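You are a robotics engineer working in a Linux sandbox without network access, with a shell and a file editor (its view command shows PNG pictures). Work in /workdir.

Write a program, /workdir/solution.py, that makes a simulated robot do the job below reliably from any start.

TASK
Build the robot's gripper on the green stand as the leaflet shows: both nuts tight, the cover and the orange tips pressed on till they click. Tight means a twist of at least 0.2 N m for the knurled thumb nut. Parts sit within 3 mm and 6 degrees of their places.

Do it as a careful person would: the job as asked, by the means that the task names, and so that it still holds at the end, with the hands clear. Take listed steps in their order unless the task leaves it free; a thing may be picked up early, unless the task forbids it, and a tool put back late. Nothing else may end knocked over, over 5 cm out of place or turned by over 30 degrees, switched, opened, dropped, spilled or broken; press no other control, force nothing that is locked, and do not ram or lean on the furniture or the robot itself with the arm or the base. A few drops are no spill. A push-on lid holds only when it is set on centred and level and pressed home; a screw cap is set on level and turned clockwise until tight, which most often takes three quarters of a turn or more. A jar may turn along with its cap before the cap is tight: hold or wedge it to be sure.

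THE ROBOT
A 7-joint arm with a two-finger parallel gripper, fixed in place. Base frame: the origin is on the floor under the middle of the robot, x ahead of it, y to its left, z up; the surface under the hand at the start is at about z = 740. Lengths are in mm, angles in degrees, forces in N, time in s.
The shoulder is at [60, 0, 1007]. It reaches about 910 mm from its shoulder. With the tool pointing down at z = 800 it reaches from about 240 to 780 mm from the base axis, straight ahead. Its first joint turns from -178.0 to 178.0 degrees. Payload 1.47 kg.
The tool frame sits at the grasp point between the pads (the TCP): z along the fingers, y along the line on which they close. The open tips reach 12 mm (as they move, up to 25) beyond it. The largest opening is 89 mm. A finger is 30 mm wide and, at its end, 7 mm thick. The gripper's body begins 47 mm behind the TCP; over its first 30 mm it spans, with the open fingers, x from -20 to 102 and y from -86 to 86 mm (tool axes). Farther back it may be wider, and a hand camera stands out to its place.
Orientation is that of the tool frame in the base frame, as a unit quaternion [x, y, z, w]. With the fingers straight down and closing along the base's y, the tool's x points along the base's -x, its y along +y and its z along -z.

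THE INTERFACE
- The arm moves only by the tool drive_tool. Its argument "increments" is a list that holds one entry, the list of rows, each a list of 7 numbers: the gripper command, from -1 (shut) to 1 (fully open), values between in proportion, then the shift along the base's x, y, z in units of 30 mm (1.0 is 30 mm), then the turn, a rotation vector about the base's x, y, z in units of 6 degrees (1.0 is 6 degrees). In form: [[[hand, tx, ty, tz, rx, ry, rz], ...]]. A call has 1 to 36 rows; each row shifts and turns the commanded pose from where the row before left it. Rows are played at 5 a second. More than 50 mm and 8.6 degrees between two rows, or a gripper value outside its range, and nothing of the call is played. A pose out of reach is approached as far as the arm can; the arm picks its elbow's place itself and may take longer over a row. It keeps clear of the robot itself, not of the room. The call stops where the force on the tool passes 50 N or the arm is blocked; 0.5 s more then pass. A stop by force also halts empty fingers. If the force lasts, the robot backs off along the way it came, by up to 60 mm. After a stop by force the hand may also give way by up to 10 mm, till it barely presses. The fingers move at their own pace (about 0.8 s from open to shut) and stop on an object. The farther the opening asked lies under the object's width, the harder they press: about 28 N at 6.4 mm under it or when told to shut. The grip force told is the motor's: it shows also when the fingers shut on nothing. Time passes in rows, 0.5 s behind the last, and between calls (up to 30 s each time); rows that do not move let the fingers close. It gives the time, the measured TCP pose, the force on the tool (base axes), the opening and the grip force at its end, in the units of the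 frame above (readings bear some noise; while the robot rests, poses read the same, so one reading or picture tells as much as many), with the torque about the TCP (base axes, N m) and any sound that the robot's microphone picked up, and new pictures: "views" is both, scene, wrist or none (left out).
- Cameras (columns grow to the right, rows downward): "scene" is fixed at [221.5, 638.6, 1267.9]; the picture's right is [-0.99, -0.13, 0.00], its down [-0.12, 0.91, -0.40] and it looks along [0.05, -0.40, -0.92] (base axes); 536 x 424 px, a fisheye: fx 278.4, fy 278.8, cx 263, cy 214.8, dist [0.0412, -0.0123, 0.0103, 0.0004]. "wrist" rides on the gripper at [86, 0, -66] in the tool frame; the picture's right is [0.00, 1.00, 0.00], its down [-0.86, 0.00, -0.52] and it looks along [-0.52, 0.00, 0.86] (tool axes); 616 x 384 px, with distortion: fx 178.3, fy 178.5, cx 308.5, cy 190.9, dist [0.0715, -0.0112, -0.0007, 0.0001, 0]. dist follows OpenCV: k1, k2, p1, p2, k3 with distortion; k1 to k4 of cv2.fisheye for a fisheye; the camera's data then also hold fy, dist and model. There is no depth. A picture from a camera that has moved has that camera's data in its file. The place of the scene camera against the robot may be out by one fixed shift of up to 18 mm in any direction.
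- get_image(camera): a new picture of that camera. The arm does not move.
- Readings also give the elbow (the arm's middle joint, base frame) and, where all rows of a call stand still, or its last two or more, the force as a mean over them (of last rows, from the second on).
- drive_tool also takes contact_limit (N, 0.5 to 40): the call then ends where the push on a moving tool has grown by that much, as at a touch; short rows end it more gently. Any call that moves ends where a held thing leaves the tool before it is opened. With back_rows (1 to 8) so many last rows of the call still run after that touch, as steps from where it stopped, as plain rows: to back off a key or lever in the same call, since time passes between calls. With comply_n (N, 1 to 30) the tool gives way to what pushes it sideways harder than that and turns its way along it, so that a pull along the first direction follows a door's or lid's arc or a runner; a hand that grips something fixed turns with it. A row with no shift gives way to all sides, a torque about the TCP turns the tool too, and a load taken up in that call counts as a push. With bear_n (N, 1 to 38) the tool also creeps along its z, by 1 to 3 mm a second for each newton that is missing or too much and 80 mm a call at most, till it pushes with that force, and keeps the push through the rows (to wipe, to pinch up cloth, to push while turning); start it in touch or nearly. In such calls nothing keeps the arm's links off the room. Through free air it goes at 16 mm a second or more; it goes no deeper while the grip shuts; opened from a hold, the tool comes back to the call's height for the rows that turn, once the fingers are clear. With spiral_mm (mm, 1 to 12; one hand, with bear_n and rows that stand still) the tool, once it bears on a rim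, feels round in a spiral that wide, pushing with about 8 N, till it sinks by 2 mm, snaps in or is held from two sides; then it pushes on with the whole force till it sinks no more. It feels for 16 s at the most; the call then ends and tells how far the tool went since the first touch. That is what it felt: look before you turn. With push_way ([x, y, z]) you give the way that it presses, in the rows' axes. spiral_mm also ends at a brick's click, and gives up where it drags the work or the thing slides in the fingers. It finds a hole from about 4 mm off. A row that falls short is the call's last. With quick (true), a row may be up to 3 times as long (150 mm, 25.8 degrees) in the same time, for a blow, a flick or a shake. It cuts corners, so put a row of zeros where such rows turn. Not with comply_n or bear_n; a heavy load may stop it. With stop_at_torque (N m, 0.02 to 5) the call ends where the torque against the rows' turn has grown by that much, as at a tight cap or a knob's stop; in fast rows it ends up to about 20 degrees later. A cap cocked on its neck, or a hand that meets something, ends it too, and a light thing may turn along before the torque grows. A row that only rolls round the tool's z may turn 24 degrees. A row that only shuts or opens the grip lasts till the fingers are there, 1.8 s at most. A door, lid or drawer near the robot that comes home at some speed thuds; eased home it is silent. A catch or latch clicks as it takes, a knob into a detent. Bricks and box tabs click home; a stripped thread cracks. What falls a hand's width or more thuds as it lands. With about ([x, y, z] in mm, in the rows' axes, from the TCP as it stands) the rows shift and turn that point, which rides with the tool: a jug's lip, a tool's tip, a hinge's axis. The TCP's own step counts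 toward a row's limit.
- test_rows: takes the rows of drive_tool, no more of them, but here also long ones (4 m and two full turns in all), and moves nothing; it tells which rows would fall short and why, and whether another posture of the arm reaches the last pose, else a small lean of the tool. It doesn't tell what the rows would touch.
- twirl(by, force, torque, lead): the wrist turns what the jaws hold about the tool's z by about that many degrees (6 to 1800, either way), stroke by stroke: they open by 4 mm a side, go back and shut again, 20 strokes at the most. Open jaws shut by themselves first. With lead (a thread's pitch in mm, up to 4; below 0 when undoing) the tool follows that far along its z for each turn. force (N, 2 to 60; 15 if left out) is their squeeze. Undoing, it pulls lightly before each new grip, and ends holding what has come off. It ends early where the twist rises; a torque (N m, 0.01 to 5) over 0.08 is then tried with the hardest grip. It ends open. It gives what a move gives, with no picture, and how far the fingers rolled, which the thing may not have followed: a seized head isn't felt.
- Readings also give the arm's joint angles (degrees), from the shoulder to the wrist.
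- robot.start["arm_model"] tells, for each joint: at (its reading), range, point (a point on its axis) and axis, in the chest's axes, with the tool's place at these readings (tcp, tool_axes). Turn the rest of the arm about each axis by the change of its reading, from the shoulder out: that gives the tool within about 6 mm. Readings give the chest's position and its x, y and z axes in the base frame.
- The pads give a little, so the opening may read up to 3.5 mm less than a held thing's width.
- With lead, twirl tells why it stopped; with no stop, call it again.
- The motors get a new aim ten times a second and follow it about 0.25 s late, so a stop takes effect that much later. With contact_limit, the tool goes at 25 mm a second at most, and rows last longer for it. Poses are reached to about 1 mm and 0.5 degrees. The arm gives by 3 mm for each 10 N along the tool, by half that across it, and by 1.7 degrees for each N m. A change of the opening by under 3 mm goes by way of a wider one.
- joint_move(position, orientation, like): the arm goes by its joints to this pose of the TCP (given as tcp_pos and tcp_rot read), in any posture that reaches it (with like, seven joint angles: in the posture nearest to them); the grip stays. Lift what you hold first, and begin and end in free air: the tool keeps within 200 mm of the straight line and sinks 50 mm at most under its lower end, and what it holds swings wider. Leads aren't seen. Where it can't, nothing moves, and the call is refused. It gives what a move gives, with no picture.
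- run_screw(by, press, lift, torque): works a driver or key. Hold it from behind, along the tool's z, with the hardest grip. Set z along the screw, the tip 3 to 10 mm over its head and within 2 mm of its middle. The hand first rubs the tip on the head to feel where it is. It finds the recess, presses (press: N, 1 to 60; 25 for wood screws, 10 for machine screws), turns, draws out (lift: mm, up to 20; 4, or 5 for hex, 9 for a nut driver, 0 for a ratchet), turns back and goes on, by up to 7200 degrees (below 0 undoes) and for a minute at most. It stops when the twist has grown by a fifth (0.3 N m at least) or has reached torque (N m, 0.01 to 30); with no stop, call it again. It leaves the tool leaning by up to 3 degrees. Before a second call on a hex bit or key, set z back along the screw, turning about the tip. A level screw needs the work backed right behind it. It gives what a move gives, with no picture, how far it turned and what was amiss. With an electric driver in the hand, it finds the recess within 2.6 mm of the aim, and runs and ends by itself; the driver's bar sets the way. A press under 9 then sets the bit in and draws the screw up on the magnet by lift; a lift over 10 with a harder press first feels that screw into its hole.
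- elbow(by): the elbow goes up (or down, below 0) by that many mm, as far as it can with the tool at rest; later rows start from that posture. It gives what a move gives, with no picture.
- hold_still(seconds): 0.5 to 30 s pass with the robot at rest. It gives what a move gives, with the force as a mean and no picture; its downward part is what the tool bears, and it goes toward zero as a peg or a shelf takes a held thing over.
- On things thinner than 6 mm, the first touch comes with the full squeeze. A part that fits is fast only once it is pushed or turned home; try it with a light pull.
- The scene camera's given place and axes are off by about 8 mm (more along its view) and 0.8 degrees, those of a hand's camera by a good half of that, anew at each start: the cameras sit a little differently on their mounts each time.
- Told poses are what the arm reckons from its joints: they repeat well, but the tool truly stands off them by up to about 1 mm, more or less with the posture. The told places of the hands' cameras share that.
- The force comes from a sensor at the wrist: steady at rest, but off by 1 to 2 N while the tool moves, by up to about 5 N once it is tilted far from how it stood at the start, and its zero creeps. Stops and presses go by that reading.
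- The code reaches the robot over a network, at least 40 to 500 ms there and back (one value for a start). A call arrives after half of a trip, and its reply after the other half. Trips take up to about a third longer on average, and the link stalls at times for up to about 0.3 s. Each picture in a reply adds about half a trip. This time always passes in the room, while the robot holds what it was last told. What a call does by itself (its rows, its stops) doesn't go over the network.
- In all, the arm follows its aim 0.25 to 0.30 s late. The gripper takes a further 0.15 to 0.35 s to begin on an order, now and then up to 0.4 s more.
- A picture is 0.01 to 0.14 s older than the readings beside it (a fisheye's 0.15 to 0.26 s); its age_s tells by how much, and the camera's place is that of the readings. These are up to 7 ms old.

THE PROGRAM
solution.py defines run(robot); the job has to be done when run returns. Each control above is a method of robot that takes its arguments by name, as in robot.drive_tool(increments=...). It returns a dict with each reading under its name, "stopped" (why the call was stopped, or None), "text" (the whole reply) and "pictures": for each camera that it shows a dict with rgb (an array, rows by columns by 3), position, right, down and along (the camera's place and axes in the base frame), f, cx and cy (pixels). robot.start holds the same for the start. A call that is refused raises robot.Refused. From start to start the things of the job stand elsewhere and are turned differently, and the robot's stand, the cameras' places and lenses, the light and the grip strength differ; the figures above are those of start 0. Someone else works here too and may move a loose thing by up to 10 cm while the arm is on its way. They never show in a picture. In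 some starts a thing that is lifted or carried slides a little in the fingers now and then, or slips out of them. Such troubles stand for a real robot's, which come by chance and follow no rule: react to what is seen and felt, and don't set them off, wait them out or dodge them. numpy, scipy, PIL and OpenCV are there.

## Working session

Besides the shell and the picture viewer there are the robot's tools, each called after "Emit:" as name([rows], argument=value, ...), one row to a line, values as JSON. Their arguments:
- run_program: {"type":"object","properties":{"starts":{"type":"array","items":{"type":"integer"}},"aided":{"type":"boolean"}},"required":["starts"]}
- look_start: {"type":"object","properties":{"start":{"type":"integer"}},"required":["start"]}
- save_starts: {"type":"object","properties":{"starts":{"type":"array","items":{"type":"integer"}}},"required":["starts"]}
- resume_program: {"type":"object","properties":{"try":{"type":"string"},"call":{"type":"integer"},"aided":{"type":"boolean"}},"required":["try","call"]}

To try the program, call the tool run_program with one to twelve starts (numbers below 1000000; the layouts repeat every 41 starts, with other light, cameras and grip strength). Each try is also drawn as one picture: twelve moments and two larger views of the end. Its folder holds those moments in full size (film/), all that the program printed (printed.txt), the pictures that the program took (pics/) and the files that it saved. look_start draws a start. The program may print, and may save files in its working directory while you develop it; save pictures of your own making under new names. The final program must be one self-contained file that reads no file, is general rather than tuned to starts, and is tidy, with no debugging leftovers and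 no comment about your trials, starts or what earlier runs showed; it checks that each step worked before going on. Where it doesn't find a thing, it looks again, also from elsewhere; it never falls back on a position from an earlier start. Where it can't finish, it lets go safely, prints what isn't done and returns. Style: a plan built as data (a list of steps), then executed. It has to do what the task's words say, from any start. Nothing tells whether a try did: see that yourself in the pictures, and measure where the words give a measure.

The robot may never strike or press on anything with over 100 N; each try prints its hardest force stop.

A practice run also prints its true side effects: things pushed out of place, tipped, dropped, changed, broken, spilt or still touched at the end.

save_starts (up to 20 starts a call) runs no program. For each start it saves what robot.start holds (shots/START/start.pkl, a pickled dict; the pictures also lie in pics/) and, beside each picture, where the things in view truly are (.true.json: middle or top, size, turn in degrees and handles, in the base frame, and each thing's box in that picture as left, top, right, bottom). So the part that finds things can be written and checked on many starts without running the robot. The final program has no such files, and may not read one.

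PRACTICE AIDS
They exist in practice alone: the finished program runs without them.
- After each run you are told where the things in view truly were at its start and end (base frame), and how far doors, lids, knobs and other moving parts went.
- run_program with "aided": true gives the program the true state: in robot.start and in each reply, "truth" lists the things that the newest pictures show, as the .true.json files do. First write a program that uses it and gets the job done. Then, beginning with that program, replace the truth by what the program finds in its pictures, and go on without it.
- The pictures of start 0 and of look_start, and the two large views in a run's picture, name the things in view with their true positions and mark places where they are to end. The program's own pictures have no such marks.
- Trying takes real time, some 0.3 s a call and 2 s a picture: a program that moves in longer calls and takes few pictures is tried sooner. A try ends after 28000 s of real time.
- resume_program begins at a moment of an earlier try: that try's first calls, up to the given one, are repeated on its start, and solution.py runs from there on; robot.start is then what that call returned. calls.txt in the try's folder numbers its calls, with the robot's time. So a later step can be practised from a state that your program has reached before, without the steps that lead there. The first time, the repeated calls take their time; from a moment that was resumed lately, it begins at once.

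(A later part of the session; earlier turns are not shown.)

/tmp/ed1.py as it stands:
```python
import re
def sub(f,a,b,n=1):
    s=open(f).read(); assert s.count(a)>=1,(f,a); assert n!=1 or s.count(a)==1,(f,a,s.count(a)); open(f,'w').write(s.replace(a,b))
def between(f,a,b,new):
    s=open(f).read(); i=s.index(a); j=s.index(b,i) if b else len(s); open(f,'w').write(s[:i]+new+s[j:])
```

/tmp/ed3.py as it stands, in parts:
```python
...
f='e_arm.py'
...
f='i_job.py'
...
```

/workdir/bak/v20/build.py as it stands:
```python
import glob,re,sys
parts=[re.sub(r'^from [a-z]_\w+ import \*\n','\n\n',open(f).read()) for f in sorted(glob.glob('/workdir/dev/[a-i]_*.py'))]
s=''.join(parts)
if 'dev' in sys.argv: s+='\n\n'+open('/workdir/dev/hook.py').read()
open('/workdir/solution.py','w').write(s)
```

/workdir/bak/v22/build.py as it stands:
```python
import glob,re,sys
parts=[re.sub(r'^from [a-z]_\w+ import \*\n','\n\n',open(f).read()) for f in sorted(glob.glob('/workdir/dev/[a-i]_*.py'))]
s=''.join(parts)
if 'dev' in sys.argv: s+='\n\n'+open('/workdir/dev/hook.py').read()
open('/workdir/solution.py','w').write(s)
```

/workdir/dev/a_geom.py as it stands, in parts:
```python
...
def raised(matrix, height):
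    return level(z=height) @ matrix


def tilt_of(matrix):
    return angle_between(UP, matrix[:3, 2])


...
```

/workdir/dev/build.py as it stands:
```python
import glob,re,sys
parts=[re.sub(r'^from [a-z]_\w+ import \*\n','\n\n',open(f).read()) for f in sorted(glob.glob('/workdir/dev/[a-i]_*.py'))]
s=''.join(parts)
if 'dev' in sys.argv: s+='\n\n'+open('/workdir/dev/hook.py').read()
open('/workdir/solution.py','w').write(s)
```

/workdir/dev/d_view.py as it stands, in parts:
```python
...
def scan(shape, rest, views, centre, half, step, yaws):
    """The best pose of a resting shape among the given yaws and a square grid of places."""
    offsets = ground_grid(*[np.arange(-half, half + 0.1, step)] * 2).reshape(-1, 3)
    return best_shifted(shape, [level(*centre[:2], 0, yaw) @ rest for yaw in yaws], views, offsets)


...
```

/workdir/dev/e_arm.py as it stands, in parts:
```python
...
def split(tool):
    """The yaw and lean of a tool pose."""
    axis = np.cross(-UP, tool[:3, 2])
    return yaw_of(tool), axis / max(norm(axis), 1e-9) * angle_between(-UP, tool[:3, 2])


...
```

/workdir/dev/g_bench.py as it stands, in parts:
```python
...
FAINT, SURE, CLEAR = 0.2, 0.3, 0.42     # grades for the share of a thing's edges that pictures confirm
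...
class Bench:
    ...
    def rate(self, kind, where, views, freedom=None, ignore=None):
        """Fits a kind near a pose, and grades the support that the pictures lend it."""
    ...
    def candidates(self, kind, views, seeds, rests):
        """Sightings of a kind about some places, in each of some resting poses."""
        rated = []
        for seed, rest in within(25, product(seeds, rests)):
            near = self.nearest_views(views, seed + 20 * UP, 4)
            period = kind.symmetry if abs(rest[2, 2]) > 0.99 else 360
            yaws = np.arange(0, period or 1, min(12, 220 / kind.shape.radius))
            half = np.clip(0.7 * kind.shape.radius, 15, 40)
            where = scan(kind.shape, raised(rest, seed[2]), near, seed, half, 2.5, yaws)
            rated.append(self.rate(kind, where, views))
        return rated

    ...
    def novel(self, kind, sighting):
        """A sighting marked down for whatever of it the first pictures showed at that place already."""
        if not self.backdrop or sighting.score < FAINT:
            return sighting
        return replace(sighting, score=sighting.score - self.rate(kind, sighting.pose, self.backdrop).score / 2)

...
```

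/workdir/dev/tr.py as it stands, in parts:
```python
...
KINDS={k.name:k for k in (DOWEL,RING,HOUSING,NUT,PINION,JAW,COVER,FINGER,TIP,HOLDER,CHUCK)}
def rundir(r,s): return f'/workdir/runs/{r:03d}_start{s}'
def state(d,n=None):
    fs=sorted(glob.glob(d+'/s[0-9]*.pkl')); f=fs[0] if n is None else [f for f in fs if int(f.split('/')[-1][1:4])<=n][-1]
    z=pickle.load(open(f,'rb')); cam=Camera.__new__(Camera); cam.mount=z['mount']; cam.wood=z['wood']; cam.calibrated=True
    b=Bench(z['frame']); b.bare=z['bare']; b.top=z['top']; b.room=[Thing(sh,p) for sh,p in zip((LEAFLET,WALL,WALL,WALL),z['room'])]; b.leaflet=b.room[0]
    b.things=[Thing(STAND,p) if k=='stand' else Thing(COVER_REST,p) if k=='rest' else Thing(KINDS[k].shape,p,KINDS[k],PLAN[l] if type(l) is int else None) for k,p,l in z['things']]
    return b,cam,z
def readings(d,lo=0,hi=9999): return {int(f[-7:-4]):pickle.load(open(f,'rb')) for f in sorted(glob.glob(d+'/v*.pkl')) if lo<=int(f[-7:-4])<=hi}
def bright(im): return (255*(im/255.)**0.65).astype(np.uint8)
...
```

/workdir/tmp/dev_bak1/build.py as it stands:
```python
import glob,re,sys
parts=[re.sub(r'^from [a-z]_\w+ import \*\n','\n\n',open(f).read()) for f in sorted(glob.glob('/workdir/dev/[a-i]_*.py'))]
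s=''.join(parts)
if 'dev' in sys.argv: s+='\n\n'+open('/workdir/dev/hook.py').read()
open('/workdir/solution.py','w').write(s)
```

```bash
cd /workdir/dev; cat > /tmp/e5.py <<'EOF'
exec(open('/tmp/ed1.py').read())
sub('g_bench.py','''            half = np.clip(0.7 * kind.shape.radius, 15, 40)
            where = scan(kind.shape, raised(rest, seed[2]), near, seed, half, 2.5, yaws)
            rated.append(self.rate(kind, where, views))
''','''            # A wide scan may be drawn away by stronger edges nearby, so an upright part gets a narrow one too.
            for half in [np.clip(0.7 * kind.shape.radius, 15, 40)] + [10] * int(tilt_of(rest) < 3):
                where = scan(kind.shape, raised(rest, seed[2]), near, seed, half, 2.5, yaws)
                rated.append(self.rate(kind, where, views))
''')
sub('g_bench.py','''        return replace(sighting, score=sighting.score - self.rate(kind, sighting.pose, self.backdrop).score / 2)''',
'''        earlier = self.rate(kind, sighting.pose, self.backdrop).score
        return replace(sighting, score=sighting.score - min(earlier, SURE) / 2)''')
EOF
python /tmp/e5.py; (OMP_NUM_THREADS=1 timeout 560 python t_stock.py 018 019 020 > /tmp/o1.txt 2>&1 &  OMP_NUM_THREADS=1 timeout 560 python t_stock.py 021 022 023 > /tmp/o2.txt 2>&1; wait); cat /tmp/o1.txt /tmp/o2.txt | grep -v "missing \[\] \[\]"; cat /tmp/o1.txt /tmp/o2.txt | wc -l; head -3 /tmp/o1.txt
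```

```text
018_start101 20s chucks 4 missing [] ['collet chuck s0.31 e107']
018_start102 19s chucks 3 missing [] ['collet chuck s0.45 e101']
018_start104 24s chucks 3 missing [] ['collet chuck s0.47 e100']
018_start106 21s chucks 3 missing [] ['collet chuck s0.45 e112', 'collet chuck s0.34 e96']
018_start108 18s chucks 3 missing [] ['collet chuck s0.49 e99']
018_start109 19s chucks 3 missing [] ['collet chuck s0.50 e101']
018_start110 19s chucks 4 missing [] ['collet chuck s0.32 e105']
019_start106 21s chucks 3 missing [] ['collet chuck s0.46 e112', 'collet chuck s0.33 e96']
019_start109 21s chucks 3 missing [] ['collet chuck s0.50 e101']
019_start112 18s chucks 3 missing [] ['collet chuck s0.34 e104']
019_start113 22s chucks 3 missing [] ['collet chuck s0.45 e101']
019_start115 24s chucks 3 missing [] ['collet chuck s0.47 e100']
019_start117 24s chucks 3 missing [] ['collet chuck s0.43 e100']
021_start132 23s chucks 3 missing [] ['collet chuck s0.46 e113', 'collet chuck s0.41 e100']
021_start133 21s chucks 3 missing [] ['collet chuck s0.46 e113', 'collet chuck s0.44 e101']
021_start137 32s chucks 3 missing ['centring ring', 'thumb nut'] ['collet chuck s0.31 e86']
021_start138 19s chucks 3 missing [] ['collet chuck s0.47 e99']
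021_start139 17s chucks 3 missing [] ['collet chuck s0.40 e6']
021_start142 20s chucks 4 missing [] ['collet chuck s0.37 e105']
021_start143 19s chucks 3 missing [] ['collet chuck s0.48 e101']
022_start144 24s chucks 3 missing [] ['collet chuck s0.39 e99']
022_start146 21s chucks 3 missing [] ['collet chuck s0.35 e99']
022_start148 22s chucks 2 missing ['orange tip'] []
022_start150 22s chucks 3 missing [] ['collet chuck s0.53 e101']
022_start151 23s chucks 3 missing [] ['collet chuck s0.32 e107']
022_start152 34s chucks 3 missing ['dowel pin', 'pinion', 'cover'] ['collet chuck s0.40 e102', 'finger s0.31 e276', 'thumb nut s0.35 e1', 'thumb nut s0.34 e1']
022_start153 25s chucks 3 missing [] ['collet chuck s0.49 e102']
022_start154 31s chucks 3 missing [] ['collet chuck s0.48 e101']
022_start155 27s chucks 3 missing [] ['collet chuck s0.31 e87']
49
018_start100 20s chucks 3 missing [] []
018_start101 20s chucks 4 missing [] ['collet chuck s0.31 e107']
018_start102 19s chucks 3 missing [] ['collet chuck s0.45 e101']
```

```bash
cd /workdir/dev; python - <<'EOF'
s=open('tr.py').read()
s=s.replace("def rundir","def num(f): return int(f.split('/')[-1][1:-4])\ndef rundir")
s=s.replace("fs=sorted(glob.glob(d+'/s[0-9]*.pkl'))","fs=sorted(glob.glob(d+'/s[0-9]*.pkl'),key=num)").replace("int(f.split('/')[-1][1:4])","num(f)").replace("int(f[-7:-4])","num(f)").replace("sorted(glob.glob(d+'/v*.pkl'))","sorted(glob.glob(d+'/v*.pkl'),key=num)")
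open('tr.py','w').write(s)
EOF
(OMP_NUM_THREADS=1 python t_stock.py 021_start137 022_start148 & OMP_NUM_THREADS=1 python t_stock.py 022_start152; wait); ls ../runs/021_start137/v1???.pkl ../runs/022_start148/v1???.pkl ../runs/022_start152/v1???.pkl | wc -l
```

```text
022_start152 22s chucks 3 missing [] ['collet chuck s0.38 e97']
021_start137 22s chucks 3 missing [] ['collet chuck s0.31 e86']
022_start148 22s chucks 2 missing [] []
83
```

```bash
cd /workdir/dev; python build.py dev; awk 'length>120' [a-i]_*.py; mkdir -p /workdir/bak/v25 && cp /workdir/dev/[a-i]_*.py /workdir/bak/v25/
```

```text
(no output)
```

Emit:
run_program(starts=[181,182,183,184,185,186,187,188,189,190,191,192])

```text
start 181: the program ran to its end; ended at 1042 s after 445 calls; force stops 0; side effects: none; picture: runs/026_start181/film.png
truly, at the start (base frame, mm): brass centring ring middle [314.0, 531.0, 754.0], turned -60.0 degrees; steel dowel pin middle [182.0, 597.0, 762.0], turned 50.0 degrees; steel dowel pin middle [219.0, 567.0, 762.0], turned 50.0 degrees; black gripper housing middle [135.0, 464.0, 764.0], turned -47.0 degrees; brass pinion middle [418.0, 469.0, 747.0], turned -105.0 degrees; toothed steel jaw middle [333.0, 282.0, 762.0], turned 40.0 degrees; aluminium gripper finger middle [390.0, 93.0, 771.0], turned 7.0 degrees; toothed steel jaw middle [390.0, 200.0, 762.0], turned 179.0 degrees; aluminium gripper finger middle [221.0, 235.0, 771.0], turned 157.0 degrees; blue gripper cover middle [491.0, 86.0, 756.0], turned -41.0 degrees; knurled thumb nut middle [69.0, 610.0, 758.0], turned -137.0 degrees; orange grip tip middle [511.0, 377.0, 751.0], turned -144.0 degrees; knurled thumb nut middle [229.0, 325.0, 758.0], turned 66.0 degrees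; orange grip tip middle [619.0, 226.0, 751.0], turned 14.0 degrees; dowel block middle [200.0, 582.0, 748.0], turned -40.0 degrees
truly, at the end (base frame, mm): black gripper housing middle [404.0, 359.0, 793.0], turned -45.0 degrees; aluminium gripper finger middle [429.0, 335.0, 852.0], turned 135.0 degrees; aluminium gripper finger middle [378.0, 386.0, 852.0], turned -46.0 degrees; blue gripper cover middle [404.0, 359.0, 814.0], turned 135.0 degrees; knurled thumb nut middle [463.0, 299.0, 798.0], turned -111.0 degrees; orange grip tip middle [382.0, 382.0, 880.0], turned 135.0 degrees; knurled thumb nut middle [343.0, 419.0, 798.0], turned 137.0 degrees; orange grip tip middle [425.0, 339.0, 880.0], turned -44.0 degrees; cover rest middle [491.0, 86.0, 746.0], turned -41.0 degrees; gripper leaflet middle [582.0, 518.0, 873.0], turned -47.0 degrees; dowel block middle [200.0, 582.0, 748.0], turned -40.0 degrees
The gripper is built.

start 182: the program ran to its end; ended at 949 s after 418 calls; force stops 0; side effects: none; picture: runs/026_start182/film.png
truly, at the start (base frame, mm): brass centring ring middle [353.0, 95.0, 754.0], turned -129.0 degrees; black gripper housing middle [424.0, 452.0, 764.0], turned 102.0 degrees; toothed steel jaw middle [462.0, 110.0, 762.0], turned -115.0 degrees; aluminium gripper finger middle [717.0, -109.0, 771.0], turned -95.0 degrees; toothed steel jaw middle [460.0, 245.0, 762.0], turned -174.0 degrees; aluminium gripper finger middle [783.0, -78.0, 771.0], turned -116.0 degrees; blue gripper cover middle [611.0, -84.0, 756.0], turned -124.0 degrees; knurled thumb nut middle [674.0, 415.0, 758.0], turned -21.0 degrees; orange grip tip middle [505.0, -124.0, 751.0], turned 0.0 degrees; knurled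 thumb nut middle [604.0, 366.0, 758.0], turned 85.0 degrees; orange grip tip middle [680.0, 126.0, 751.0], turned 149.0 degrees; bare collet chuck middle [559.0, -281.0, 789.0], turned -97.0 degrees; green marker ring middle [439.0, -321.0, 747.0], turned 0.0 degrees; bare collet chuck middle [559.0, -381.0, 789.0], turned -86.0 degrees; red marker ring middle [439.0, -411.0, 747.0], turned 0.0 degrees; bare collet chuck middle [659.0, -331.0, 789.0], turned -81.0 degrees
truly, at the end (base frame, mm): black gripper housing middle [590.0, 169.0, 793.0], turned 90.0 degrees; aluminium gripper finger middle [590.0, 207.0, 852.0], turned -90.0 degrees; aluminium gripper finger middle [590.0, 134.0, 852.0], turned 90.0 degrees; blue gripper cover middle [590.0, 169.0, 814.0], turned -90.0 degrees; knurled thumb nut middle [589.0, 84.0, 798.0], turned 33.0 degrees; orange grip tip middle [590.0, 140.0, 880.0], turned 90.0 degrees; knurled thumb nut middle [589.0, 254.0, 798.0], turned 138.0 degrees; orange grip tip middle [590.0, 201.0, 880.0], turned 90.0 degrees; dowel block middle [545.0, 420.0, 748.0], turned -99.0 degrees; cover rest middle [611.0, -84.0, 746.0], turned -124.0 degrees; gripper leaflet middle [833.0, 169.0, 873.0], turned -90.0 degrees
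The gripper is built.

start 183: the program ran to its end; ended at 1034 s after 438 calls; force stops 0; side effects: none; picture: runs/026_start183/film.png
truly, at the start (base frame, mm): brass centring ring middle [344.0, -72.0, 754.0], turned 98.0 degrees; steel dowel pin middle [450.0, 285.0, 762.0], turned -2.0 degrees; steel dowel pin middle [449.0, 237.0, 762.0], turned -2.0 degrees; black gripper housing middle [360.0, 180.0, 764.0], turned -103.0 degrees; brass pinion middle [269.0, -74.0, 747.0], turned -158.0 degrees; toothed steel jaw middle [358.0, 1.0, 762.0], turned 19.0 degrees; aluminium gripper finger middle [408.0, -106.0, 771.0], turned -111.0 degrees; toothed steel jaw middle [317.0, -372.0, 762.0], turned -99.0 degrees; aluminium gripper finger middle [576.0, -222.0, 771.0], turned -60.0 degrees; blue gripper cover middle [382.0, -240.0, 756.0], turned -57.0 degrees; knurled thumb nut middle [442.0, 162.0, 758.0], turned 141.0 degrees; orange grip tip middle [547.0, -419.0, 751.0], turned 10.0 degrees; knurled thumb nut middle [591.0, 147.0, 758.0], turned 64.0 degrees; orange grip tip middle [584.0, -43.0, 751.0], turned -45.0 degrees; dowel block middle [450.0, 261.0, 748.0], turned -92.0 degrees
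truly, at the end (base frame, mm): black gripper housing middle [490.0, -31.0, 793.0], turned 90.0 degrees; aluminium gripper finger middle [490.0, 6.0, 852.0], turned -90.0 degrees; aluminium gripper finger middle [490.0, -66.0, 852.0], turned 90.0 degrees; blue gripper cover middle [490.0, -31.0, 814.0], turned -90.0 degrees; knurled thumb nut middle [489.0, 54.0, 798.0], turned -164.0 degrees; orange grip tip middle [490.0, -60.0, 880.0], turned -90.0 degrees; knurled thumb nut middle [489.0, -116.0, 798.0], turned -44.0 degrees; orange grip tip middle [490.0, 0.0, 880.0], turned -90.0 degrees; cover rest middle [382.0, -240.0, 746.0], turned -57.0 degrees; dowel block middle [450.0, 261.0, 748.0], turned -92.0 degrees; gripper leaflet middle [733.0, -31.0, 873.0], turned -90.0 degrees
Setback: the jaw is not where it was.
The gripper is built.

start 184: the program ran to its end; ended at 1005 s after 470 calls; force stops 0; side effects: none; picture: runs/026_start184/film.png
truly, at the start (base frame, mm): brass centring ring middle [639.0, 151.0, 754.0], turned 22.0 degrees; steel dowel pin middle [533.0, 372.0, 762.0], turned 10.0 degrees; steel dowel pin middle [542.0, 325.0, 762.0], turned 10.0 degrees; black gripper housing middle [380.0, 437.0, 764.0], turned -84.0 degrees; brass pinion middle [508.0, 513.0, 747.0], turned 89.0 degrees; toothed steel jaw middle [445.0, 119.0, 762.0], turned 79.0 degrees; aluminium gripper finger middle [476.0, -82.0, 771.0], turned -65.0 degrees; toothed steel jaw middle [610.0, 234.0, 762.0], turned 138.0 degrees; aluminium gripper finger middle [360.0, 137.0, 771.0], turned 37.0 degrees; blue gripper cover middle [577.0, -35.0, 756.0], turned -112.0 degrees; knurled thumb nut middle [371.0, 240.0, 758.0], turned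 -124.0 degrees; orange grip tip middle [421.0, 292.0, 751.0], turned -41.0 degrees; knurled thumb nut middle [619.0, 505.0, 758.0], turned 5.0 degrees; orange grip tip middle [461.0, 218.0, 751.0], turned 72.0 degrees; cover rest middle [577.0, -35.0, 746.0], turned -112.0 degrees; bare collet chuck middle [509.0, -281.0, 789.0], turned -97.0 degrees
truly, at the end (base frame, mm): black gripper housing middle [539.0, 169.0, 793.0], turned -90.0 degrees; aluminium gripper finger middle [540.0, 134.0, 852.0], turned 90.0 degrees; aluminium gripper finger middle [539.0, 205.0, 852.0], turned -90.0 degrees; blue gripper cover middle [539.0, 169.0, 814.0], turned -90.0 degrees; knurled thumb nut middle [539.0, 254.0, 798.0], turned -85.0 degrees; orange grip tip middle [540.0, 140.0, 880.0], turned 90.0 degrees; knurled thumb nut middle [539.0, 84.0, 798.0], turned 59.0 degrees; orange grip tip middle [540.0, 199.0, 880.0], turned -90.0 degrees; dowel block middle [537.0, 348.0, 748.0], turned -80.0 degrees; cover rest middle [577.0, -35.0, 746.0], turned -112.0 degrees; gripper leaflet middle [774.0, 172.0, 873.0], turned -88.0 degrees
Setback: the centring ring is not between the fingers as it should be.
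The gripper is built.

start 185: the program ran to its end; ended at 1127 s after 442 calls; force stops 0; side effects: none; picture: runs/026_start185/film.png
truly, at the start (base frame, mm): brass centring ring middle [419.0, 597.0, 754.0], turned -161.0 degrees; black gripper housing middle [89.0, 609.0, 764.0], turned -32.0 degrees; brass pinion middle [238.0, 419.0, 747.0], turned 49.0 degrees; toothed steel jaw middle [266.0, 663.0, 762.0], turned 132.0 degrees; aluminium gripper finger middle [525.0, 169.0, 771.0], turned 99.0 degrees; toothed steel jaw middle [307.0, 355.0, 762.0], turned 39.0 degrees; aluminium gripper finger middle [675.0, 375.0, 771.0], turned 155.0 degrees; blue gripper cover middle [487.0, 284.0, 756.0], turned -27.0 degrees; orange grip tip middle [579.0, 471.0, 751.0], turned 19.0 degrees; knurled thumb nut middle [251.0, 570.0, 758.0], turned -134.0 degrees; orange grip tip middle [389.0, 410.0, 751.0], turned 106.0 degrees; cover rest middle [487.0, 284.0, 746.0], turned -27.0 degrees; bare collet chuck middle [665.0, 196.0, 789.0], turned -52.0 degrees
truly, at the end (base frame, mm): black gripper housing middle [368.0, 536.0, 793.0], turned -45.0 degrees; aluminium gripper finger middle [393.0, 512.0, 852.0], turned 135.0 degrees; aluminium gripper finger middle [343.0, 563.0, 852.0], turned -45.0 degrees; blue gripper cover middle [368.0, 536.0, 814.0], turned 135.0 degrees; knurled thumb nut middle [428.0, 476.0, 798.0], turned 137.0 degrees; orange grip tip middle [389.0, 516.0, 880.0], turned -45.0 degrees; knurled thumb nut middle [308.0, 596.0, 798.0], turned -64.0 degrees; orange grip tip middle [347.0, 558.0, 880.0], turned 135.0 degrees; cover rest middle [487.0, 284.0, 746.0], turned -27.0 degrees; dowel block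 middle [158.0, 708.0, 748.0], turned -78.0 degrees; gripper leaflet middle [533.0, 707.0, 873.0], turned -45.0 degrees
Setback: the centring ring is not where it was.
The gripper is built.

start 186: the program ran to its end; ended at 2931 s after 1220 calls; force stops 0; side effects: none; picture: runs/026_start186/film.png
truly, at the start (base frame, mm): brass centring ring middle [519.0, 346.0, 754.0], turned 35.0 degrees; steel dowel pin middle [177.0, 653.0, 762.0], turned 45.0 degrees; steel dowel pin middle [211.0, 619.0, 762.0], turned 45.0 degrees; black gripper housing middle [157.0, 423.0, 764.0], turned -59.0 degrees; brass pinion middle [294.0, 533.0, 747.0], turned -150.0 degrees; toothed steel jaw middle [319.0, 366.0, 762.0], turned -54.0 degrees; aluminium gripper finger middle [508.0, 432.0, 771.0], turned -110.0 degrees; toothed steel jaw middle [388.0, 197.0, 762.0], turned -11.0 degrees; aluminium gripper finger middle [564.0, 271.0, 771.0], turned -76.0 degrees; blue gripper cover middle [542.0, 178.0, 756.0], turned -43.0 degrees; knurled thumb nut middle [249.0, 771.0, 758.0], turned -131.0 degrees; orange grip tip middle [608.0, 40.0, 751.0], turned -166.0 degrees; orange grip tip middle [682.0, 301.0, 751.0], turned 115.0 degrees; cover rest middle [542.0, 178.0, 746.0], turned -43.0 degrees; bare collet chuck middle [700.0, 90.0, 789.0], turned -52.0 degrees
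truly, at the end (base frame, mm): black gripper housing middle [403.0, 430.0, 793.0], turned -45.0 degrees; aluminium gripper finger middle [377.0, 457.0, 852.0], turned -44.0 degrees; aluminium gripper finger middle [428.0, 405.0, 852.0], turned 134.0 degrees; blue gripper cover middle [404.0, 430.0, 814.0], turned 134.0 degrees; knurled thumb nut middle [343.0, 490.0, 798.0], turned 86.0 degrees; orange grip tip middle [424.0, 409.0, 880.0], turned -45.0 degrees; knurled thumb nut middle [463.0, 370.0, 798.0], turned 166.0 degrees; orange grip tip middle [382.0, 453.0, 880.0], turned 135.0 degrees; cover rest middle [542.0, 178.0, 746.0], turned -43.0 degrees; gripper leaflet middle [507.0, 655.0, 873.0], turned -45.0 degrees; dowel block middle [195.0, 637.0, 748.0], turned -44.0 degrees
Setback: the thumb nut slipped out of the fingers.
Setback: the thumb nut is not where it was.
Setback: the thumb nut slipped out of the fingers.
Setback: the jaw slipped out of the fingers.
Setback: the cover has slid in the fingers.
Setback: the cover slipped out of the fingers.
Setback: the cover slipped out of the fingers.
Setback: the cover slipped out of the fingers.
Setback: the cover lay where the hand could not grip it.
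Setback: the finger slipped out of the fingers.
Setback: the finger slipped out of the fingers.
Setback: the finger lay where the hand could not grip it.
Setback: the finger lay where the hand could not grip it.
Setback: the finger has slid in the fingers.
Setback: the finger did not go in.
Setback: the finger has slid in the fingers.
Setback: the finger is not where it was.
The gripper is built.

start 187: the program ran to its end; ended at 1362 s after 584 calls; force stops 0; side effects: none; picture: runs/026_start187/film.png
truly, at the start (base frame, mm): brass centring ring middle [259.0, 381.0, 754.0], turned 45.0 degrees; steel dowel pin middle [172.0, 534.0, 762.0], turned 68.0 degrees; steel dowel pin middle [217.0, 517.0, 762.0], turned 68.0 degrees; black gripper housing middle [77.0, 458.0, 764.0], turned -77.0 degrees; brass pinion middle [385.0, 100.0, 747.0], turned 49.0 degrees; toothed steel jaw middle [234.0, 322.0, 762.0], turned 154.0 degrees; aluminium gripper finger middle [298.0, 168.0, 771.0], turned 47.0 degrees; toothed steel jaw middle [537.0, 33.0, 762.0], turned -84.0 degrees; aluminium gripper finger middle [376.0, 203.0, 771.0], turned -175.0 degrees; blue gripper cover middle [572.0, 153.0, 756.0], turned -81.0 degrees; knurled thumb nut middle [345.0, 514.0, 758.0], turned 4.0 degrees; orange grip tip middle [558.0, 276.0, 751.0], turned 28.0 degrees; knurled thumb nut middle [276.0, 685.0, 758.0], turned -49.0 degrees; orange grip tip middle [736.0, 149.0, 751.0], turned -80.0 degrees; cover rest middle [572.0, 153.0, 746.0], turned -81.0 degrees; bare collet chuck middle [700.0, 20.0, 789.0], turned -52.0 degrees
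truly, at the end (base frame, mm): black gripper housing middle [403.0, 360.0, 793.0], turned -45.0 degrees; aluminium gripper finger middle [428.0, 335.0, 852.0], turned 136.0 degrees; aluminium gripper finger middle [378.0, 386.0, 852.0], turned -45.0 degrees; blue gripper cover middle [403.0, 360.0, 814.0], turned -45.0 degrees; knurled thumb nut middle [343.0, 419.0, 798.0], turned 77.0 degrees; orange grip tip middle [382.0, 382.0, 880.0], turned 135.0 degrees; knurled thumb nut middle [463.0, 299.0, 798.0], turned -143.0 degrees; orange grip tip middle [424.0, 339.0, 880.0], turned 135.0 degrees; dowel block middle [194.0, 526.0, 748.0], turned -22.0 degrees; cover rest middle [571.0, 153.0, 746.0], turned -81.0 degrees; gripper leaflet middle [561.0, 530.0, 873.0], turned -47.0 degrees
Setback: the centring ring slipped out of the fingers.
Setback: the jaw is not where it was.
Setback: the jaw slipped out of the fingers.
Setback: the orange tip slipped out of the fingers.
The gripper is built.

start 188: the program ran to its end; ended at 1491 s after 630 calls; force stops 0; side effects: none; picture: runs/026_start188/film.png
truly, at the start (base frame, mm): brass centring ring middle [520.0, 317.0, 754.0], turned 45.0 degrees; steel dowel pin middle [465.0, 247.0, 762.0], turned 35.0 degrees; steel dowel pin middle [492.0, 208.0, 762.0], turned 35.0 degrees; black gripper housing middle [381.0, 232.0, 764.0], turned -90.0 degrees; brass pinion middle [397.0, 54.0, 747.0], turned 66.0 degrees; toothed steel jaw middle [399.0, -44.0, 762.0], turned 80.0 degrees; aluminium gripper finger middle [333.0, -298.0, 771.0], turned -79.0 degrees; toothed steel jaw middle [553.0, -146.0, 762.0], turned 14.0 degrees; aluminium gripper finger middle [623.0, -300.0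, 771.0], turned -57.0 degrees; blue gripper cover middle [440.0, -278.0, 756.0], turned -91.0 degrees; knurled thumb nut middle [360.0, 99.0, 758.0], turned -8.0 degrees; orange grip tip middle [468.0, -176.0, 751.0], turned 179.0 degrees; knurled thumb nut middle [333.0, -63.0, 758.0], turned -130.0 degrees; orange grip tip middle [373.0, -175.0, 751.0], turned -32.0 degrees; dowel block middle [479.0, 228.0, 748.0], turned -55.0 degrees
truly, at the end (base frame, mm): black gripper housing middle [489.0, 19.0, 793.0], turned -90.0 degrees; toothed steel jaw middle [490.0, 37.0, 818.0], turned -90.0 degrees; aluminium gripper finger middle [490.0, -15.0, 852.0], turned 90.0 degrees; aluminium gripper finger middle [490.0, 56.0, 852.0], turned -90.0 degrees; blue gripper cover middle [489.0, 19.0, 814.0], turned 90.0 degrees; knurled thumb nut middle [489.0, 104.0, 798.0], turned 61.0 degrees; orange grip tip middle [490.0, 50.0, 880.0], turned -91.0 degrees; knurled thumb nut middle [489.0, -66.0, 798.0], turned 179.0 degrees; orange grip tip middle [490.0, -9.0, 880.0], turned -90.0 degrees; dowel block middle [479.0, 228.0, 748.0], turned -55.0 degrees; gripper leaflet middle [733.0, 13.0, 873.0], turned -91.0 degrees; cover rest middle [440.0, -278.0, 746.0], turned -91.0 degrees
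Setback: the dowel pin slipped out of the fingers.
Setback: the jaw slipped out of the fingers.
Setback: the cover slipped out of the fingers.
Setback: the cover lay where the hand could not grip it.
Setback: the cover lay where the hand could not grip it.
Setback: the cover lay where the hand could not grip it.
Setback: the cover lay where the hand could not grip it.
Setback: the finger slipped out of the fingers.
The gripper is built.

start 189: the program ran to its end; ended at 1381 s after 545 calls; force stops 0; side effects: none; picture: runs/026_start189/film.png
truly, at the start (base frame, mm): brass centring ring middle [227.0, 429.0, 754.0], turned -123.0 degrees; steel dowel pin middle [108.0, 584.0, 762.0], turned 28.0 degrees; steel dowel pin middle [130.0, 542.0, 762.0], turned 28.0 degrees; black gripper housing middle [109.0, 445.0, 764.0], turned 130.0 degrees; brass pinion middle [208.0, 503.0, 747.0], turned -148.0 degrees; toothed steel jaw middle [255.0, 353.0, 762.0], turned 109.0 degrees; aluminium gripper finger middle [582.0, 198.0, 771.0], turned 153.0 degrees; toothed steel jaw middle [312.0, 209.0, 762.0], turned 102.0 degrees; aluminium gripper finger middle [249.0, 263.0, 771.0], turned -152.0 degrees; blue gripper cover middle [464.0, 217.0, 756.0], turned -10.0 degrees; knurled thumb nut middle [263.0, 620.0, 758.0], turned 136.0 degrees; orange grip tip middle [490.0, 374.0, 751.0], turned 1.0 degrees; knurled thumb nut middle [375.0, 503.0, 758.0], turned 62.0 degrees; orange grip tip middle [551.0, 278.0, 751.0], turned -2.0 degrees; green marker ring middle [573.0, -23.0, 747.0], turned 45.0 degrees; bare collet chuck middle [629.0, 90.0, 789.0], turned -52.0 degrees
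truly, at the end (base frame, mm): black gripper housing middle [332.0, 430.0, 793.0], turned 135.0 degrees; aluminium gripper finger middle [358.0, 405.0, 852.0], turned 135.0 degrees; aluminium gripper finger middle [307.0, 457.0, 852.0], turned -45.0 degrees; blue gripper cover middle [332.0, 430.0, 814.0], turned 135.0 degrees; knurled thumb nut middle [393.0, 370.0, 798.0], turned -170.0 degrees; orange grip tip middle [311.0, 452.0, 880.0], turned 135.0 degrees; knurled thumb nut middle [272.0, 490.0, 798.0], turned 130.0 degrees; orange grip tip middle [354.0, 409.0, 880.0], turned 135.0 degrees; dowel block middle [119.0, 563.0, 748.0], turned -62.0 degrees; cover rest middle [464.0, 217.0, 746.0], turned -10.0 degrees; gripper leaflet middle [505.0, 602.0, 873.0], turned -45.0 degrees
Setback: the jaw slipped out of the fingers.
Setback: the cover slipped out of the fingers.
The gripper is built.

start 190: the program ran to its end; ended at 1209 s after 488 calls; force stops 0; side effects: none; picture: runs/026_start190/film.png
truly, at the start (base frame, mm): brass centring ring middle [236.0, 366.0, 754.0], turned -43.0 degrees; steel dowel pin middle [269.0, 588.0, 762.0], turned 35.0 degrees; steel dowel pin middle [297.0, 548.0, 762.0], turned 35.0 degrees; black gripper housing middle [186.0, 525.0, 764.0], turned -50.0 degrees; brass pinion middle [269.0, 690.0, 747.0], turned -88.0 degrees; toothed steel jaw middle [523.0, 483.0, 762.0], turned -45.0 degrees; aluminium gripper finger middle [463.0, 321.0, 771.0], turned -63.0 degrees; toothed steel jaw middle [474.0, 235.0, 762.0], turned -175.0 degrees; aluminium gripper finger middle [675.0, 128.0, 771.0], turned 66.0 degrees; blue gripper cover middle [636.0, 295.0, 756.0], turned -38.0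 degrees; knurled thumb nut middle [342.0, 501.0, 758.0], turned 17.0 degrees; orange grip tip middle [788.0, 198.0, 751.0], turned 116.0 degrees; knurled thumb nut middle [362.0, 666.0, 758.0], turned 97.0 degrees; orange grip tip middle [514.0, 90.0, 751.0], turned -132.0 degrees; dowel block middle [283.0, 568.0, 748.0], turned -55.0 degrees
truly, at the end (base frame, mm): black gripper housing middle [474.0, 430.0, 793.0], turned -45.0 degrees; toothed steel jaw middle [462.0, 443.0, 818.0], turned -45.0 degrees; aluminium gripper finger middle [448.0, 456.0, 852.0], turned -45.0 degrees; aluminium gripper finger middle [500.0, 405.0, 852.0], turned 135.0 degrees; blue gripper cover middle [474.0, 430.0, 814.0], turned 135.0 degrees; knurled thumb nut middle [414.0, 490.0, 798.0], turned 81.0 degrees; orange grip tip middle [495.0, 409.0, 880.0], turned -45.0 degrees; knurled thumb nut middle [534.0, 370.0, 798.0], turned 24.0 degrees; orange grip tip middle [453.0, 452.0, 880.0], turned -46.0 degrees; dowel block middle [283.0, 568.0, 748.0], turned -55.0 degrees; cover rest middle [636.0, 295.0, 746.0], turned -38.0 degrees
Setback: the housing has slid in the fingers.
Setback: the orange tip slipped out of the fingers.
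The gripper is built.

start 191: the program ran to its end; ended at 1204 s after 528 calls; force stops 0; side effects: none; picture: runs/026_start191/film.png
truly, at the start (base frame, mm): brass centring ring middle [335.0, 343.0, 754.0], turned 138.0 degrees; steel dowel pin middle [222.0, 722.0, 762.0], turned 58.0 degrees; steel dowel pin middle [263.0, 697.0, 762.0], turned 58.0 degrees; black gripper housing middle [114.0, 637.0, 764.0], turned -42.0 degrees; brass pinion middle [288.0, 513.0, 747.0], turned -68.0 degrees; toothed steel jaw middle [532.0, 207.0, 762.0], turned 90.0 degrees; aluminium gripper finger middle [697.0, 448.0, 771.0], turned -158.0 degrees; toothed steel jaw middle [203.0, 511.0, 762.0], turned 32.0 degrees; aluminium gripper finger middle [704.0, 326.0, 771.0], turned 107.0 degrees; blue gripper cover middle [567.0, 352.0, 756.0], turned -49.0 degrees; knurled thumb nut middle [142.0, 713.0, 758.0], turned -72.0 degrees; orange grip tip middle [431.0, 356.0, 751.0], turned 77.0 degrees; knurled thumb nut middle [381.0, 489.0, 758.0], turned 32.0 degrees; orange grip tip middle [399.0, 437.0, 751.0], turned -121.0 degrees
truly, at the end (base frame, mm): black gripper housing middle [438.0, 536.0, 793.0], turned -46.0 degrees; aluminium gripper finger middle [414.0, 562.0, 852.0], turned -45.0 degrees; aluminium gripper finger middle [464.0, 511.0, 852.0], turned 135.0 degrees; blue gripper cover middle [438.0, 536.0, 814.0], turned 135.0 degrees; knurled thumb nut middle [499.0, 476.0, 798.0], turned -16.0 degrees; orange grip tip middle [459.0, 515.0, 880.0], turned 135.0 degrees; knurled thumb nut middle [378.0, 596.0, 798.0], turned 102.0 degrees; orange grip tip middle [418.0, 558.0, 880.0], turned -45.0 degrees; gripper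 leaflet middle [524.0, 682.0, 873.0], turned -35.0 degrees; cover rest middle [567.0, 352.0, 746.0], turned -49.0 degrees; dowel block middle [242.0, 709.0, 748.0], turned -32.0 degrees
Setback: the housing slipped out of the fingers.
Setback: the housing has slid in the fingers.
The gripper is built.

start 192: the program ran to its end; ended at 1000 s after 426 calls; force stops 0; side effects: none; picture: runs/026_start192/film.png
truly, at the start (base frame, mm): brass centring ring middle [96.0, 542.0, 754.0], turned 177.0 degrees; steel dowel pin middle [177.0, 557.0, 762.0], turned 81.0 degrees; steel dowel pin middle [225.0, 549.0, 762.0], turned 81.0 degrees; black gripper housing middle [166.0, 385.0, 764.0], turned -55.0 degrees; brass pinion middle [373.0, 523.0, 747.0], turned 147.0 degrees; toothed steel jaw middle [303.0, 251.0, 762.0], turned 173.0 degrees; aluminium gripper finger middle [493.0, 38.0, 771.0], turned 147.0 degrees; toothed steel jaw middle [450.0, 426.0, 762.0], turned 139.0 degrees; aluminium gripper finger middle [527.0, 79.0, 771.0], turned -80.0 degrees; blue gripper cover middle [462.0, 152.0, 756.0], turned -69.0 degrees; knurled thumb nut middle [38.0, 456.0, 758.0], turned -77.0 degrees; orange grip tip middle [298.0, 517.0, 751.0], turned 53.0 degrees; knurled thumb nut middle [185.0, 669.0, 758.0], turned -95.0 degrees; orange grip tip middle [557.0, 202.0, 751.0], turned 60.0 degrees; gripper leaflet middle [575.0, 531.0, 873.0], turned -45.0 degrees; dowel block middle [201.0, 553.0, 748.0], turned -9.0 degrees
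truly, at the end (base frame, mm): black gripper housing middle [404.0, 359.0, 793.0], turned -45.0 degrees; aluminium gripper finger middle [429.0, 335.0, 852.0], turned 135.0 degrees; toothed steel jaw middle [391.0, 373.0, 818.0], turned -45.0 degrees; aluminium gripper finger middle [378.0, 386.0, 852.0], turned -45.0 degrees; blue gripper cover middle [404.0, 359.0, 814.0], turned 135.0 degrees; knurled thumb nut middle [343.0, 419.0, 798.0], turned -18.0 degrees; orange grip tip middle [382.0, 382.0, 880.0], turned 135.0 degrees; knurled thumb nut middle [463.0, 299.0, 798.0], turned -101.0 degrees; orange grip tip middle [425.0, 339.0, 880.0], turned -45.0 degrees; cover rest middle [461.0, 152.0, 746.0], turned -69.0 degrees; dowel block middle [201.0, 553.0, 748.0], turned -9.0 degrees; gripper leaflet middle [575.0, 531.0, 873.0], turned -45.0 degrees
The gripper is built.
```

```bash
cd /workdir/runs; for d in 026_*; do echo "== $d $(grep '^cpu' $d/log.txt | cut -c1-9) torque:$(grep -c 'torque asked for' $d/log.txt) snaps:$(grep -ciE 'heard:.*(snap|click)' $d/log.txt) pops:$(grep -ci 'heard:.*pop' $d/log.txt) thud:$(grep -ci 'thud' $d/log.txt) crack:$(grep -ci 'crack' $d/log.txt) traceback:$(grep -c Traceback $d/log.txt)"; done; echo; grep "^##" 026_start186/log.txt | grep -vE "thing|gap|relocate|drift|## hand .*tool x [^S]*$" | cut -c1-130 | sed -n 9,140p
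```

```text
== 026_start181 cpu 44.55 torque:2 snaps:3 pops:0 thud:0 crack:0 traceback:0
== 026_start182 cpu 35.21 torque:2 snaps:3 pops:0 thud:0 crack:0 traceback:0
== 026_start183 cpu 39.61 torque:2 snaps:3 pops:0 thud:0 crack:0 traceback:0
== 026_start184 cpu 37.33 torque:2 snaps:4 pops:1 thud:0 crack:0 traceback:0
== 026_start185 cpu 39.42 torque:2 snaps:3 pops:0 thud:0 crack:0 traceback:0
== 026_start186 cpu 602.8 torque:2 snaps:2 pops:0 thud:0 crack:0 traceback:0
== 026_start187 cpu 58.92 torque:2 snaps:3 pops:0 thud:0 crack:0 traceback:0
== 026_start188 cpu 113.2 torque:2 snaps:3 pops:0 thud:0 crack:0 traceback:0
== 026_start189 cpu 268.5 torque:2 snaps:4 pops:1 thud:0 crack:0 traceback:0
== 026_start190 cpu 45.36 torque:2 snaps:3 pops:0 thud:0 crack:0 traceback:0
== 026_start191 cpu 49.95 torque:2 snaps:3 pops:0 thud:0 crack:0 traceback:0
== 026_start192 cpu 35.13 torque:2 snaps:3 pops:0 thud:0 crack:0 traceback:0

## grasp thumb nut [-350.0, 132.0, 18.0] y45 t0 direct False lean 26/26 to t0 w25 h1.0 p1.8 q1.3
## lose thumb nut [-336.0, 48.0, 61.0]
## Setback: the thumb nut slipped out of the fingers.
## sight thumb nut 0.56 [-367.8, 55.2, 12.5] y-153 t90 
## grasp thumb nut [-367.8, 55.2, 12.5] y-153 t90 direct False lean 46/44 to t90 w25 h12.0 p3.2 q2.3
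## lose thumb nut [-200.0, -80.0, 12.0]
## sight thumb nut 0.56 [-199.8, -81.7, 12.5] y105 t90 
## grasp thumb nut [-199.8, -81.7, 12.5] y105 t90 direct False lean 24/65 to t0 w25 h1.0 p1.3 q3.4
## lose thumb nut [-200.0, -82.0, 13.0]
## Setback: the thumb nut is not where it was.
## sight thumb nut 0.48 [-289.3, -42.1, 12.5] y108 t90 
## grasp thumb nut [-289.3, -42.1, 12.5] y108 t90 direct False lean 15/0 to t90 w25 h6.5 p3.7 q0.1
## lose thumb nut [-200.0, -79.0, 13.0]
## sight thumb nut 0.37 [-197.2, -78.5, 12.5] y105 t90 
## sight thumb nut 0.4 [-197.3, -78.6, 12.5] y105 t90 
## sight thumb nut 0.39 [-197.3, -78.8, 12.5] y105 t90 
## sight thumb nut 0.39 [-197.1, -78.7, 12.5] y105 t90 
## grasp thumb nut [-197.1, -78.7, 12.5] y105 t90 direct False lean 24/65 to t0 w25 h5.0 p1.3 q3.4
## lose thumb nut [-196.0, -79.0, 16.0]
## sight thumb nut 0.52 [-196.2, -79.4, 18.0] y45 t0 
## grasp thumb nut [-196.2, -79.4, 18.0] y45 t0 direct True lean 0/0 to t0 w25 h0.0 p0.0 q0.2
## placed thumb nut 
## grasp thumb nut [-387.7, -95.5, 18.0] y45 t0 direct False lean 18/18 to t0 w25 h1.0 p2.1 q1.0
## lose thumb nut [-269.0, -116.0, 43.0]
## Setback: the thumb nut slipped out of the fingers.
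## sight thumb nut 0.5 [-296.5, -80.1, 12.5] y58 t90 
## grasp thumb nut [-296.5, -80.1, 12.5] y58 t90 direct False lean 24/65 to t0 w25 h1.0 p1.5 q3.3
## lose thumb nut [-197.0, 64.0, 16.0]
## sight thumb nut 0.52 [-197.3, 63.3, 18.0] y45 t0 
## grasp thumb nut [-197.3, 63.3, 18.0] y45 t0 direct True lean 0/0 to t0 w25 h0.0 p0.0 q0.3
## placed thumb nut 
## grasp pinion [-149.9, -4.6, 6.5] y45 t0 direct True lean 0/0 to t0 w20 h0.0 p0.3 q0.3
## placed pinion 
## grasp jaw [-14.2, -105.0, 21.7] y-10 t0 direct True lean 0/0 to t0 w20 h0.0 p0.3 q0.3
## placed jaw 
## grasp jaw [154.8, -175.0, 21.8] y34 t0 direct True lean 0/0 to t0 w20 h0.0 p0.2 q0.3
## lose jaw [76.0, -91.0, 123.0]
## Setback: the jaw slipped out of the fingers.
## sight jaw 0.55 [90.8, -138.4, 29.5] y-51 t98 
## grasp jaw [90.8, -138.4, 29.5] y-51 t98 direct False lean 71/26 to t0 w20 h5.0 p5.8 q1.3
## lose jaw [233.0, -153.0, 23.0]
## sight jaw 0.56 [233.4, -153.2, 21.8] y75 t0 
## grasp jaw [233.4, -153.2, 21.8] y75 t0 direct True lean 0/0 to t0 w20 h0.0 p0.0 q0.3
## placed jaw 
## grasp cover [275.8, -79.4, 16.0] y-178 t0 direct True lean 0/0 to t0 w56 h0.0 p0.3 q0.3
## hand cover  tool x [-1.0, -0.0, -0.0] SLID [-0.0, -0.0, -5.0]  tilt 0
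## Setback: the cover has slid in the fingers.
## lose cover [102.0, -59.0, 71.0]
## Setback: the cover slipped out of the fingers.
## sight cover 0.62 [166.4, -89.4, 4.0] y88 t0 
## grasp cover [166.4, -89.4, 4.0] y88 t0 direct True lean 0/0 to t0 w56 h0.0 p0.0 q0.3
## lose cover [91.0, -49.0, 133.0]
## Setback: the cover slipped out of the fingers.
## sight cover 0.7 [2.5, -106.7, 4.0] y175 t0 
## grasp cover [2.5, -106.7, 4.0] y175 t0 direct True lean 0/0 to t0 w56 h0.0 p1.0 q0.3
## lose cover [2.0, -83.0, 131.0]
## Setback: the cover slipped out of the fingers.
## sight cover 0.77 [1.9, -86.8, 4.0] y-176 t0 
## grasp cover [1.9, -86.8, 4.0] y-176 t0 None
## touch cover [1.9, -86.8, 32.3] y-176.4 t0.0 1
## drag cover [-12.0, -43.0, 0.0]
## lose cover [2.0, -87.0, 4.0]
## Setback: the cover lay where the hand could not grip it.
## sight cover 0.64 [-9.1, -127.2, 4.0] y-177 t0 
## grasp cover [-9.1, -127.2, 4.0] y-177 t0 direct True lean 0/0 to t0 w56 h0.0 p0.3 q0.3
## touch cover [0.0, 0.0, 102.3] y90.0 t0.0 1
## placed cover 
## grasp finger [72.4, 75.5, 31.0] y-65 t0 direct True lean 0/0 to t0 w30 h0.0 p1.3 q0.3
## placed finger 
## grasp finger [226.7, 1.8, 31.0] y-31 t0 direct True lean 0/0 to t0 w30 h0.0 p0.3 q0.4
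## lose finger [190.0, 2.0, 133.0]
## Setback: the finger slipped out of the fingers.
## sight finger 0.55 [117.7, -84.4, 10.0] y175 t113 
## grasp finger [117.7, -84.4, 10.0] y175 t113 direct False lean 1/1 to t113 w30 h1.0 p2.3 q0.1
## lose finger [117.0, -86.0, 54.0]
## Setback: the finger slipped out of the fingers.
## sight finger 0.52 [123.5, -74.1, 10.0] y-178 t113 
## grasp finger [123.5, -74.1, 10.0] y-178 t113 None
## touch finger [146.9, -73.3, 58.5] y91.8 t0.0 1
## lose finger [124.0, -74.0, 10.0]
## Setback: the finger lay where the hand could not grip it.
## sight finger 0.36 [123.4, -74.2, 10.0] y-179 t113 
## sight finger 0.36 [123.3, -74.3, 10.0] y-178 t113 
## sight finger 0.36 [123.5, -74.3, 10.0] y-178 t113 
## sight finger 0.37 [120.3, -74.1, 13.0] y-178 t90 
## grasp finger [120.3, -74.1, 13.0] y-178 t90 None
## touch finger [133.9, -73.6, 50.3] y92.1 t0.0 1
## drag finger [12.0, -43.0, 0.0]
## lose finger [120.0, -75.0, 13.0]
## Setback: the finger lay where the hand could not grip it.
## sight finger 0.54 [127.3, -111.3, 10.0] y-178 t113 
## grasp finger [127.3, -111.3, 10.0] y-178 t113 direct False lean 71/42 to t0 w30 h5.0 p3.9 q2.1
## hand finger  tool x [0.2, 0.7, -0.7] SLID [1.9, 1.1, -1.9]  tilt 6
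## Setback: the finger has slid in the fingers.
## lose finger [232.0, 33.0, 16.0]
## sight finger 0.54 [231.4, 23.9, 10.0] y-105 t113 
## grasp finger [231.4, 23.9, 10.0] y-105 t113 direct False lean 55/41 to t16 w30 h5.0 p2.8 q2.1
## lose finger [150.0, -120.0, 34.0]
## sight finger 0.51 [151.1, -112.0, 31.0] y74 t0 
## grasp finger [151.1, -112.0, 31.0] y74 t0 direct True lean 0/0 to t0 w30 h0.0 p0.0 q0.3
## Setback: the finger did not go in.
## lose finger [232.0, 31.0, 42.0]
## sight finger 0.38 [231.4, 30.8, 31.0] y75 t0 
## sight finger 0.4 [231.4, 30.8, 31.0] y75 t0 
## sight finger 0.4 [231.4, 30.8, 31.0] y75 t0 
## sight finger 0.42 [231.3, 30.8, 31.0] y74 t0 
## grasp jaw [20.8, 0.0, 77.8] y180 t0 direct True lean 10/10 to t0 w20 h2.0 p0.8 q0.8
## grasp finger [231.3, 30.8, 31.0] y74 t0 direct True lean 0/0 to t0 w30 h0.0 p0.0 q0.3
## hand finger  tool x [-1.0, 0.0, -0.0] SLID [0.0, 0.0, -4.5]  tilt 0
## Setback: the finger has slid in the fingers.
## lose finger [232.0, 33.0, 30.0]
## sight finger 0.46 [60.3, 11.8, 104.3] y153 t23 
## grasp finger [60.3, 11.8, 104.3] y153 t23 direct False lean 8/18 to t0 w30 h16.0 p0.7 q0.9
## lose finger [60.0, 12.0, 104.0]
## Setback: the finger is not where it was.
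## sight finger 0.5 [231.5, 32.8, 31.0] y75 t0 
## grasp finger [231.5, 32.8, 31.0] y75 t0 direct True lean 0/0 to t0 w30 h0.0 p0.0 q0.3
## placed finger 
## grasp orange tip [288.1, 106.7, 11.0] y160 t0 direct True lean 0/0 to t0 w30 h3.0 p0.9 q0.3
## touch orange tip [-30.0, 0.0, 175.7] y90.0 t0.0 1
## placed orange tip 
## grasp orange tip [420.7, -129.4, 11.0] y60 t0 direct True lean 0/0 to t0 w18 h4.5 p0.3 q0.0
## touch orange tip [30.0, 0.0, 175.7] y90.0 t0.0 1
## placed orange tip 
## The gripper is built.
```

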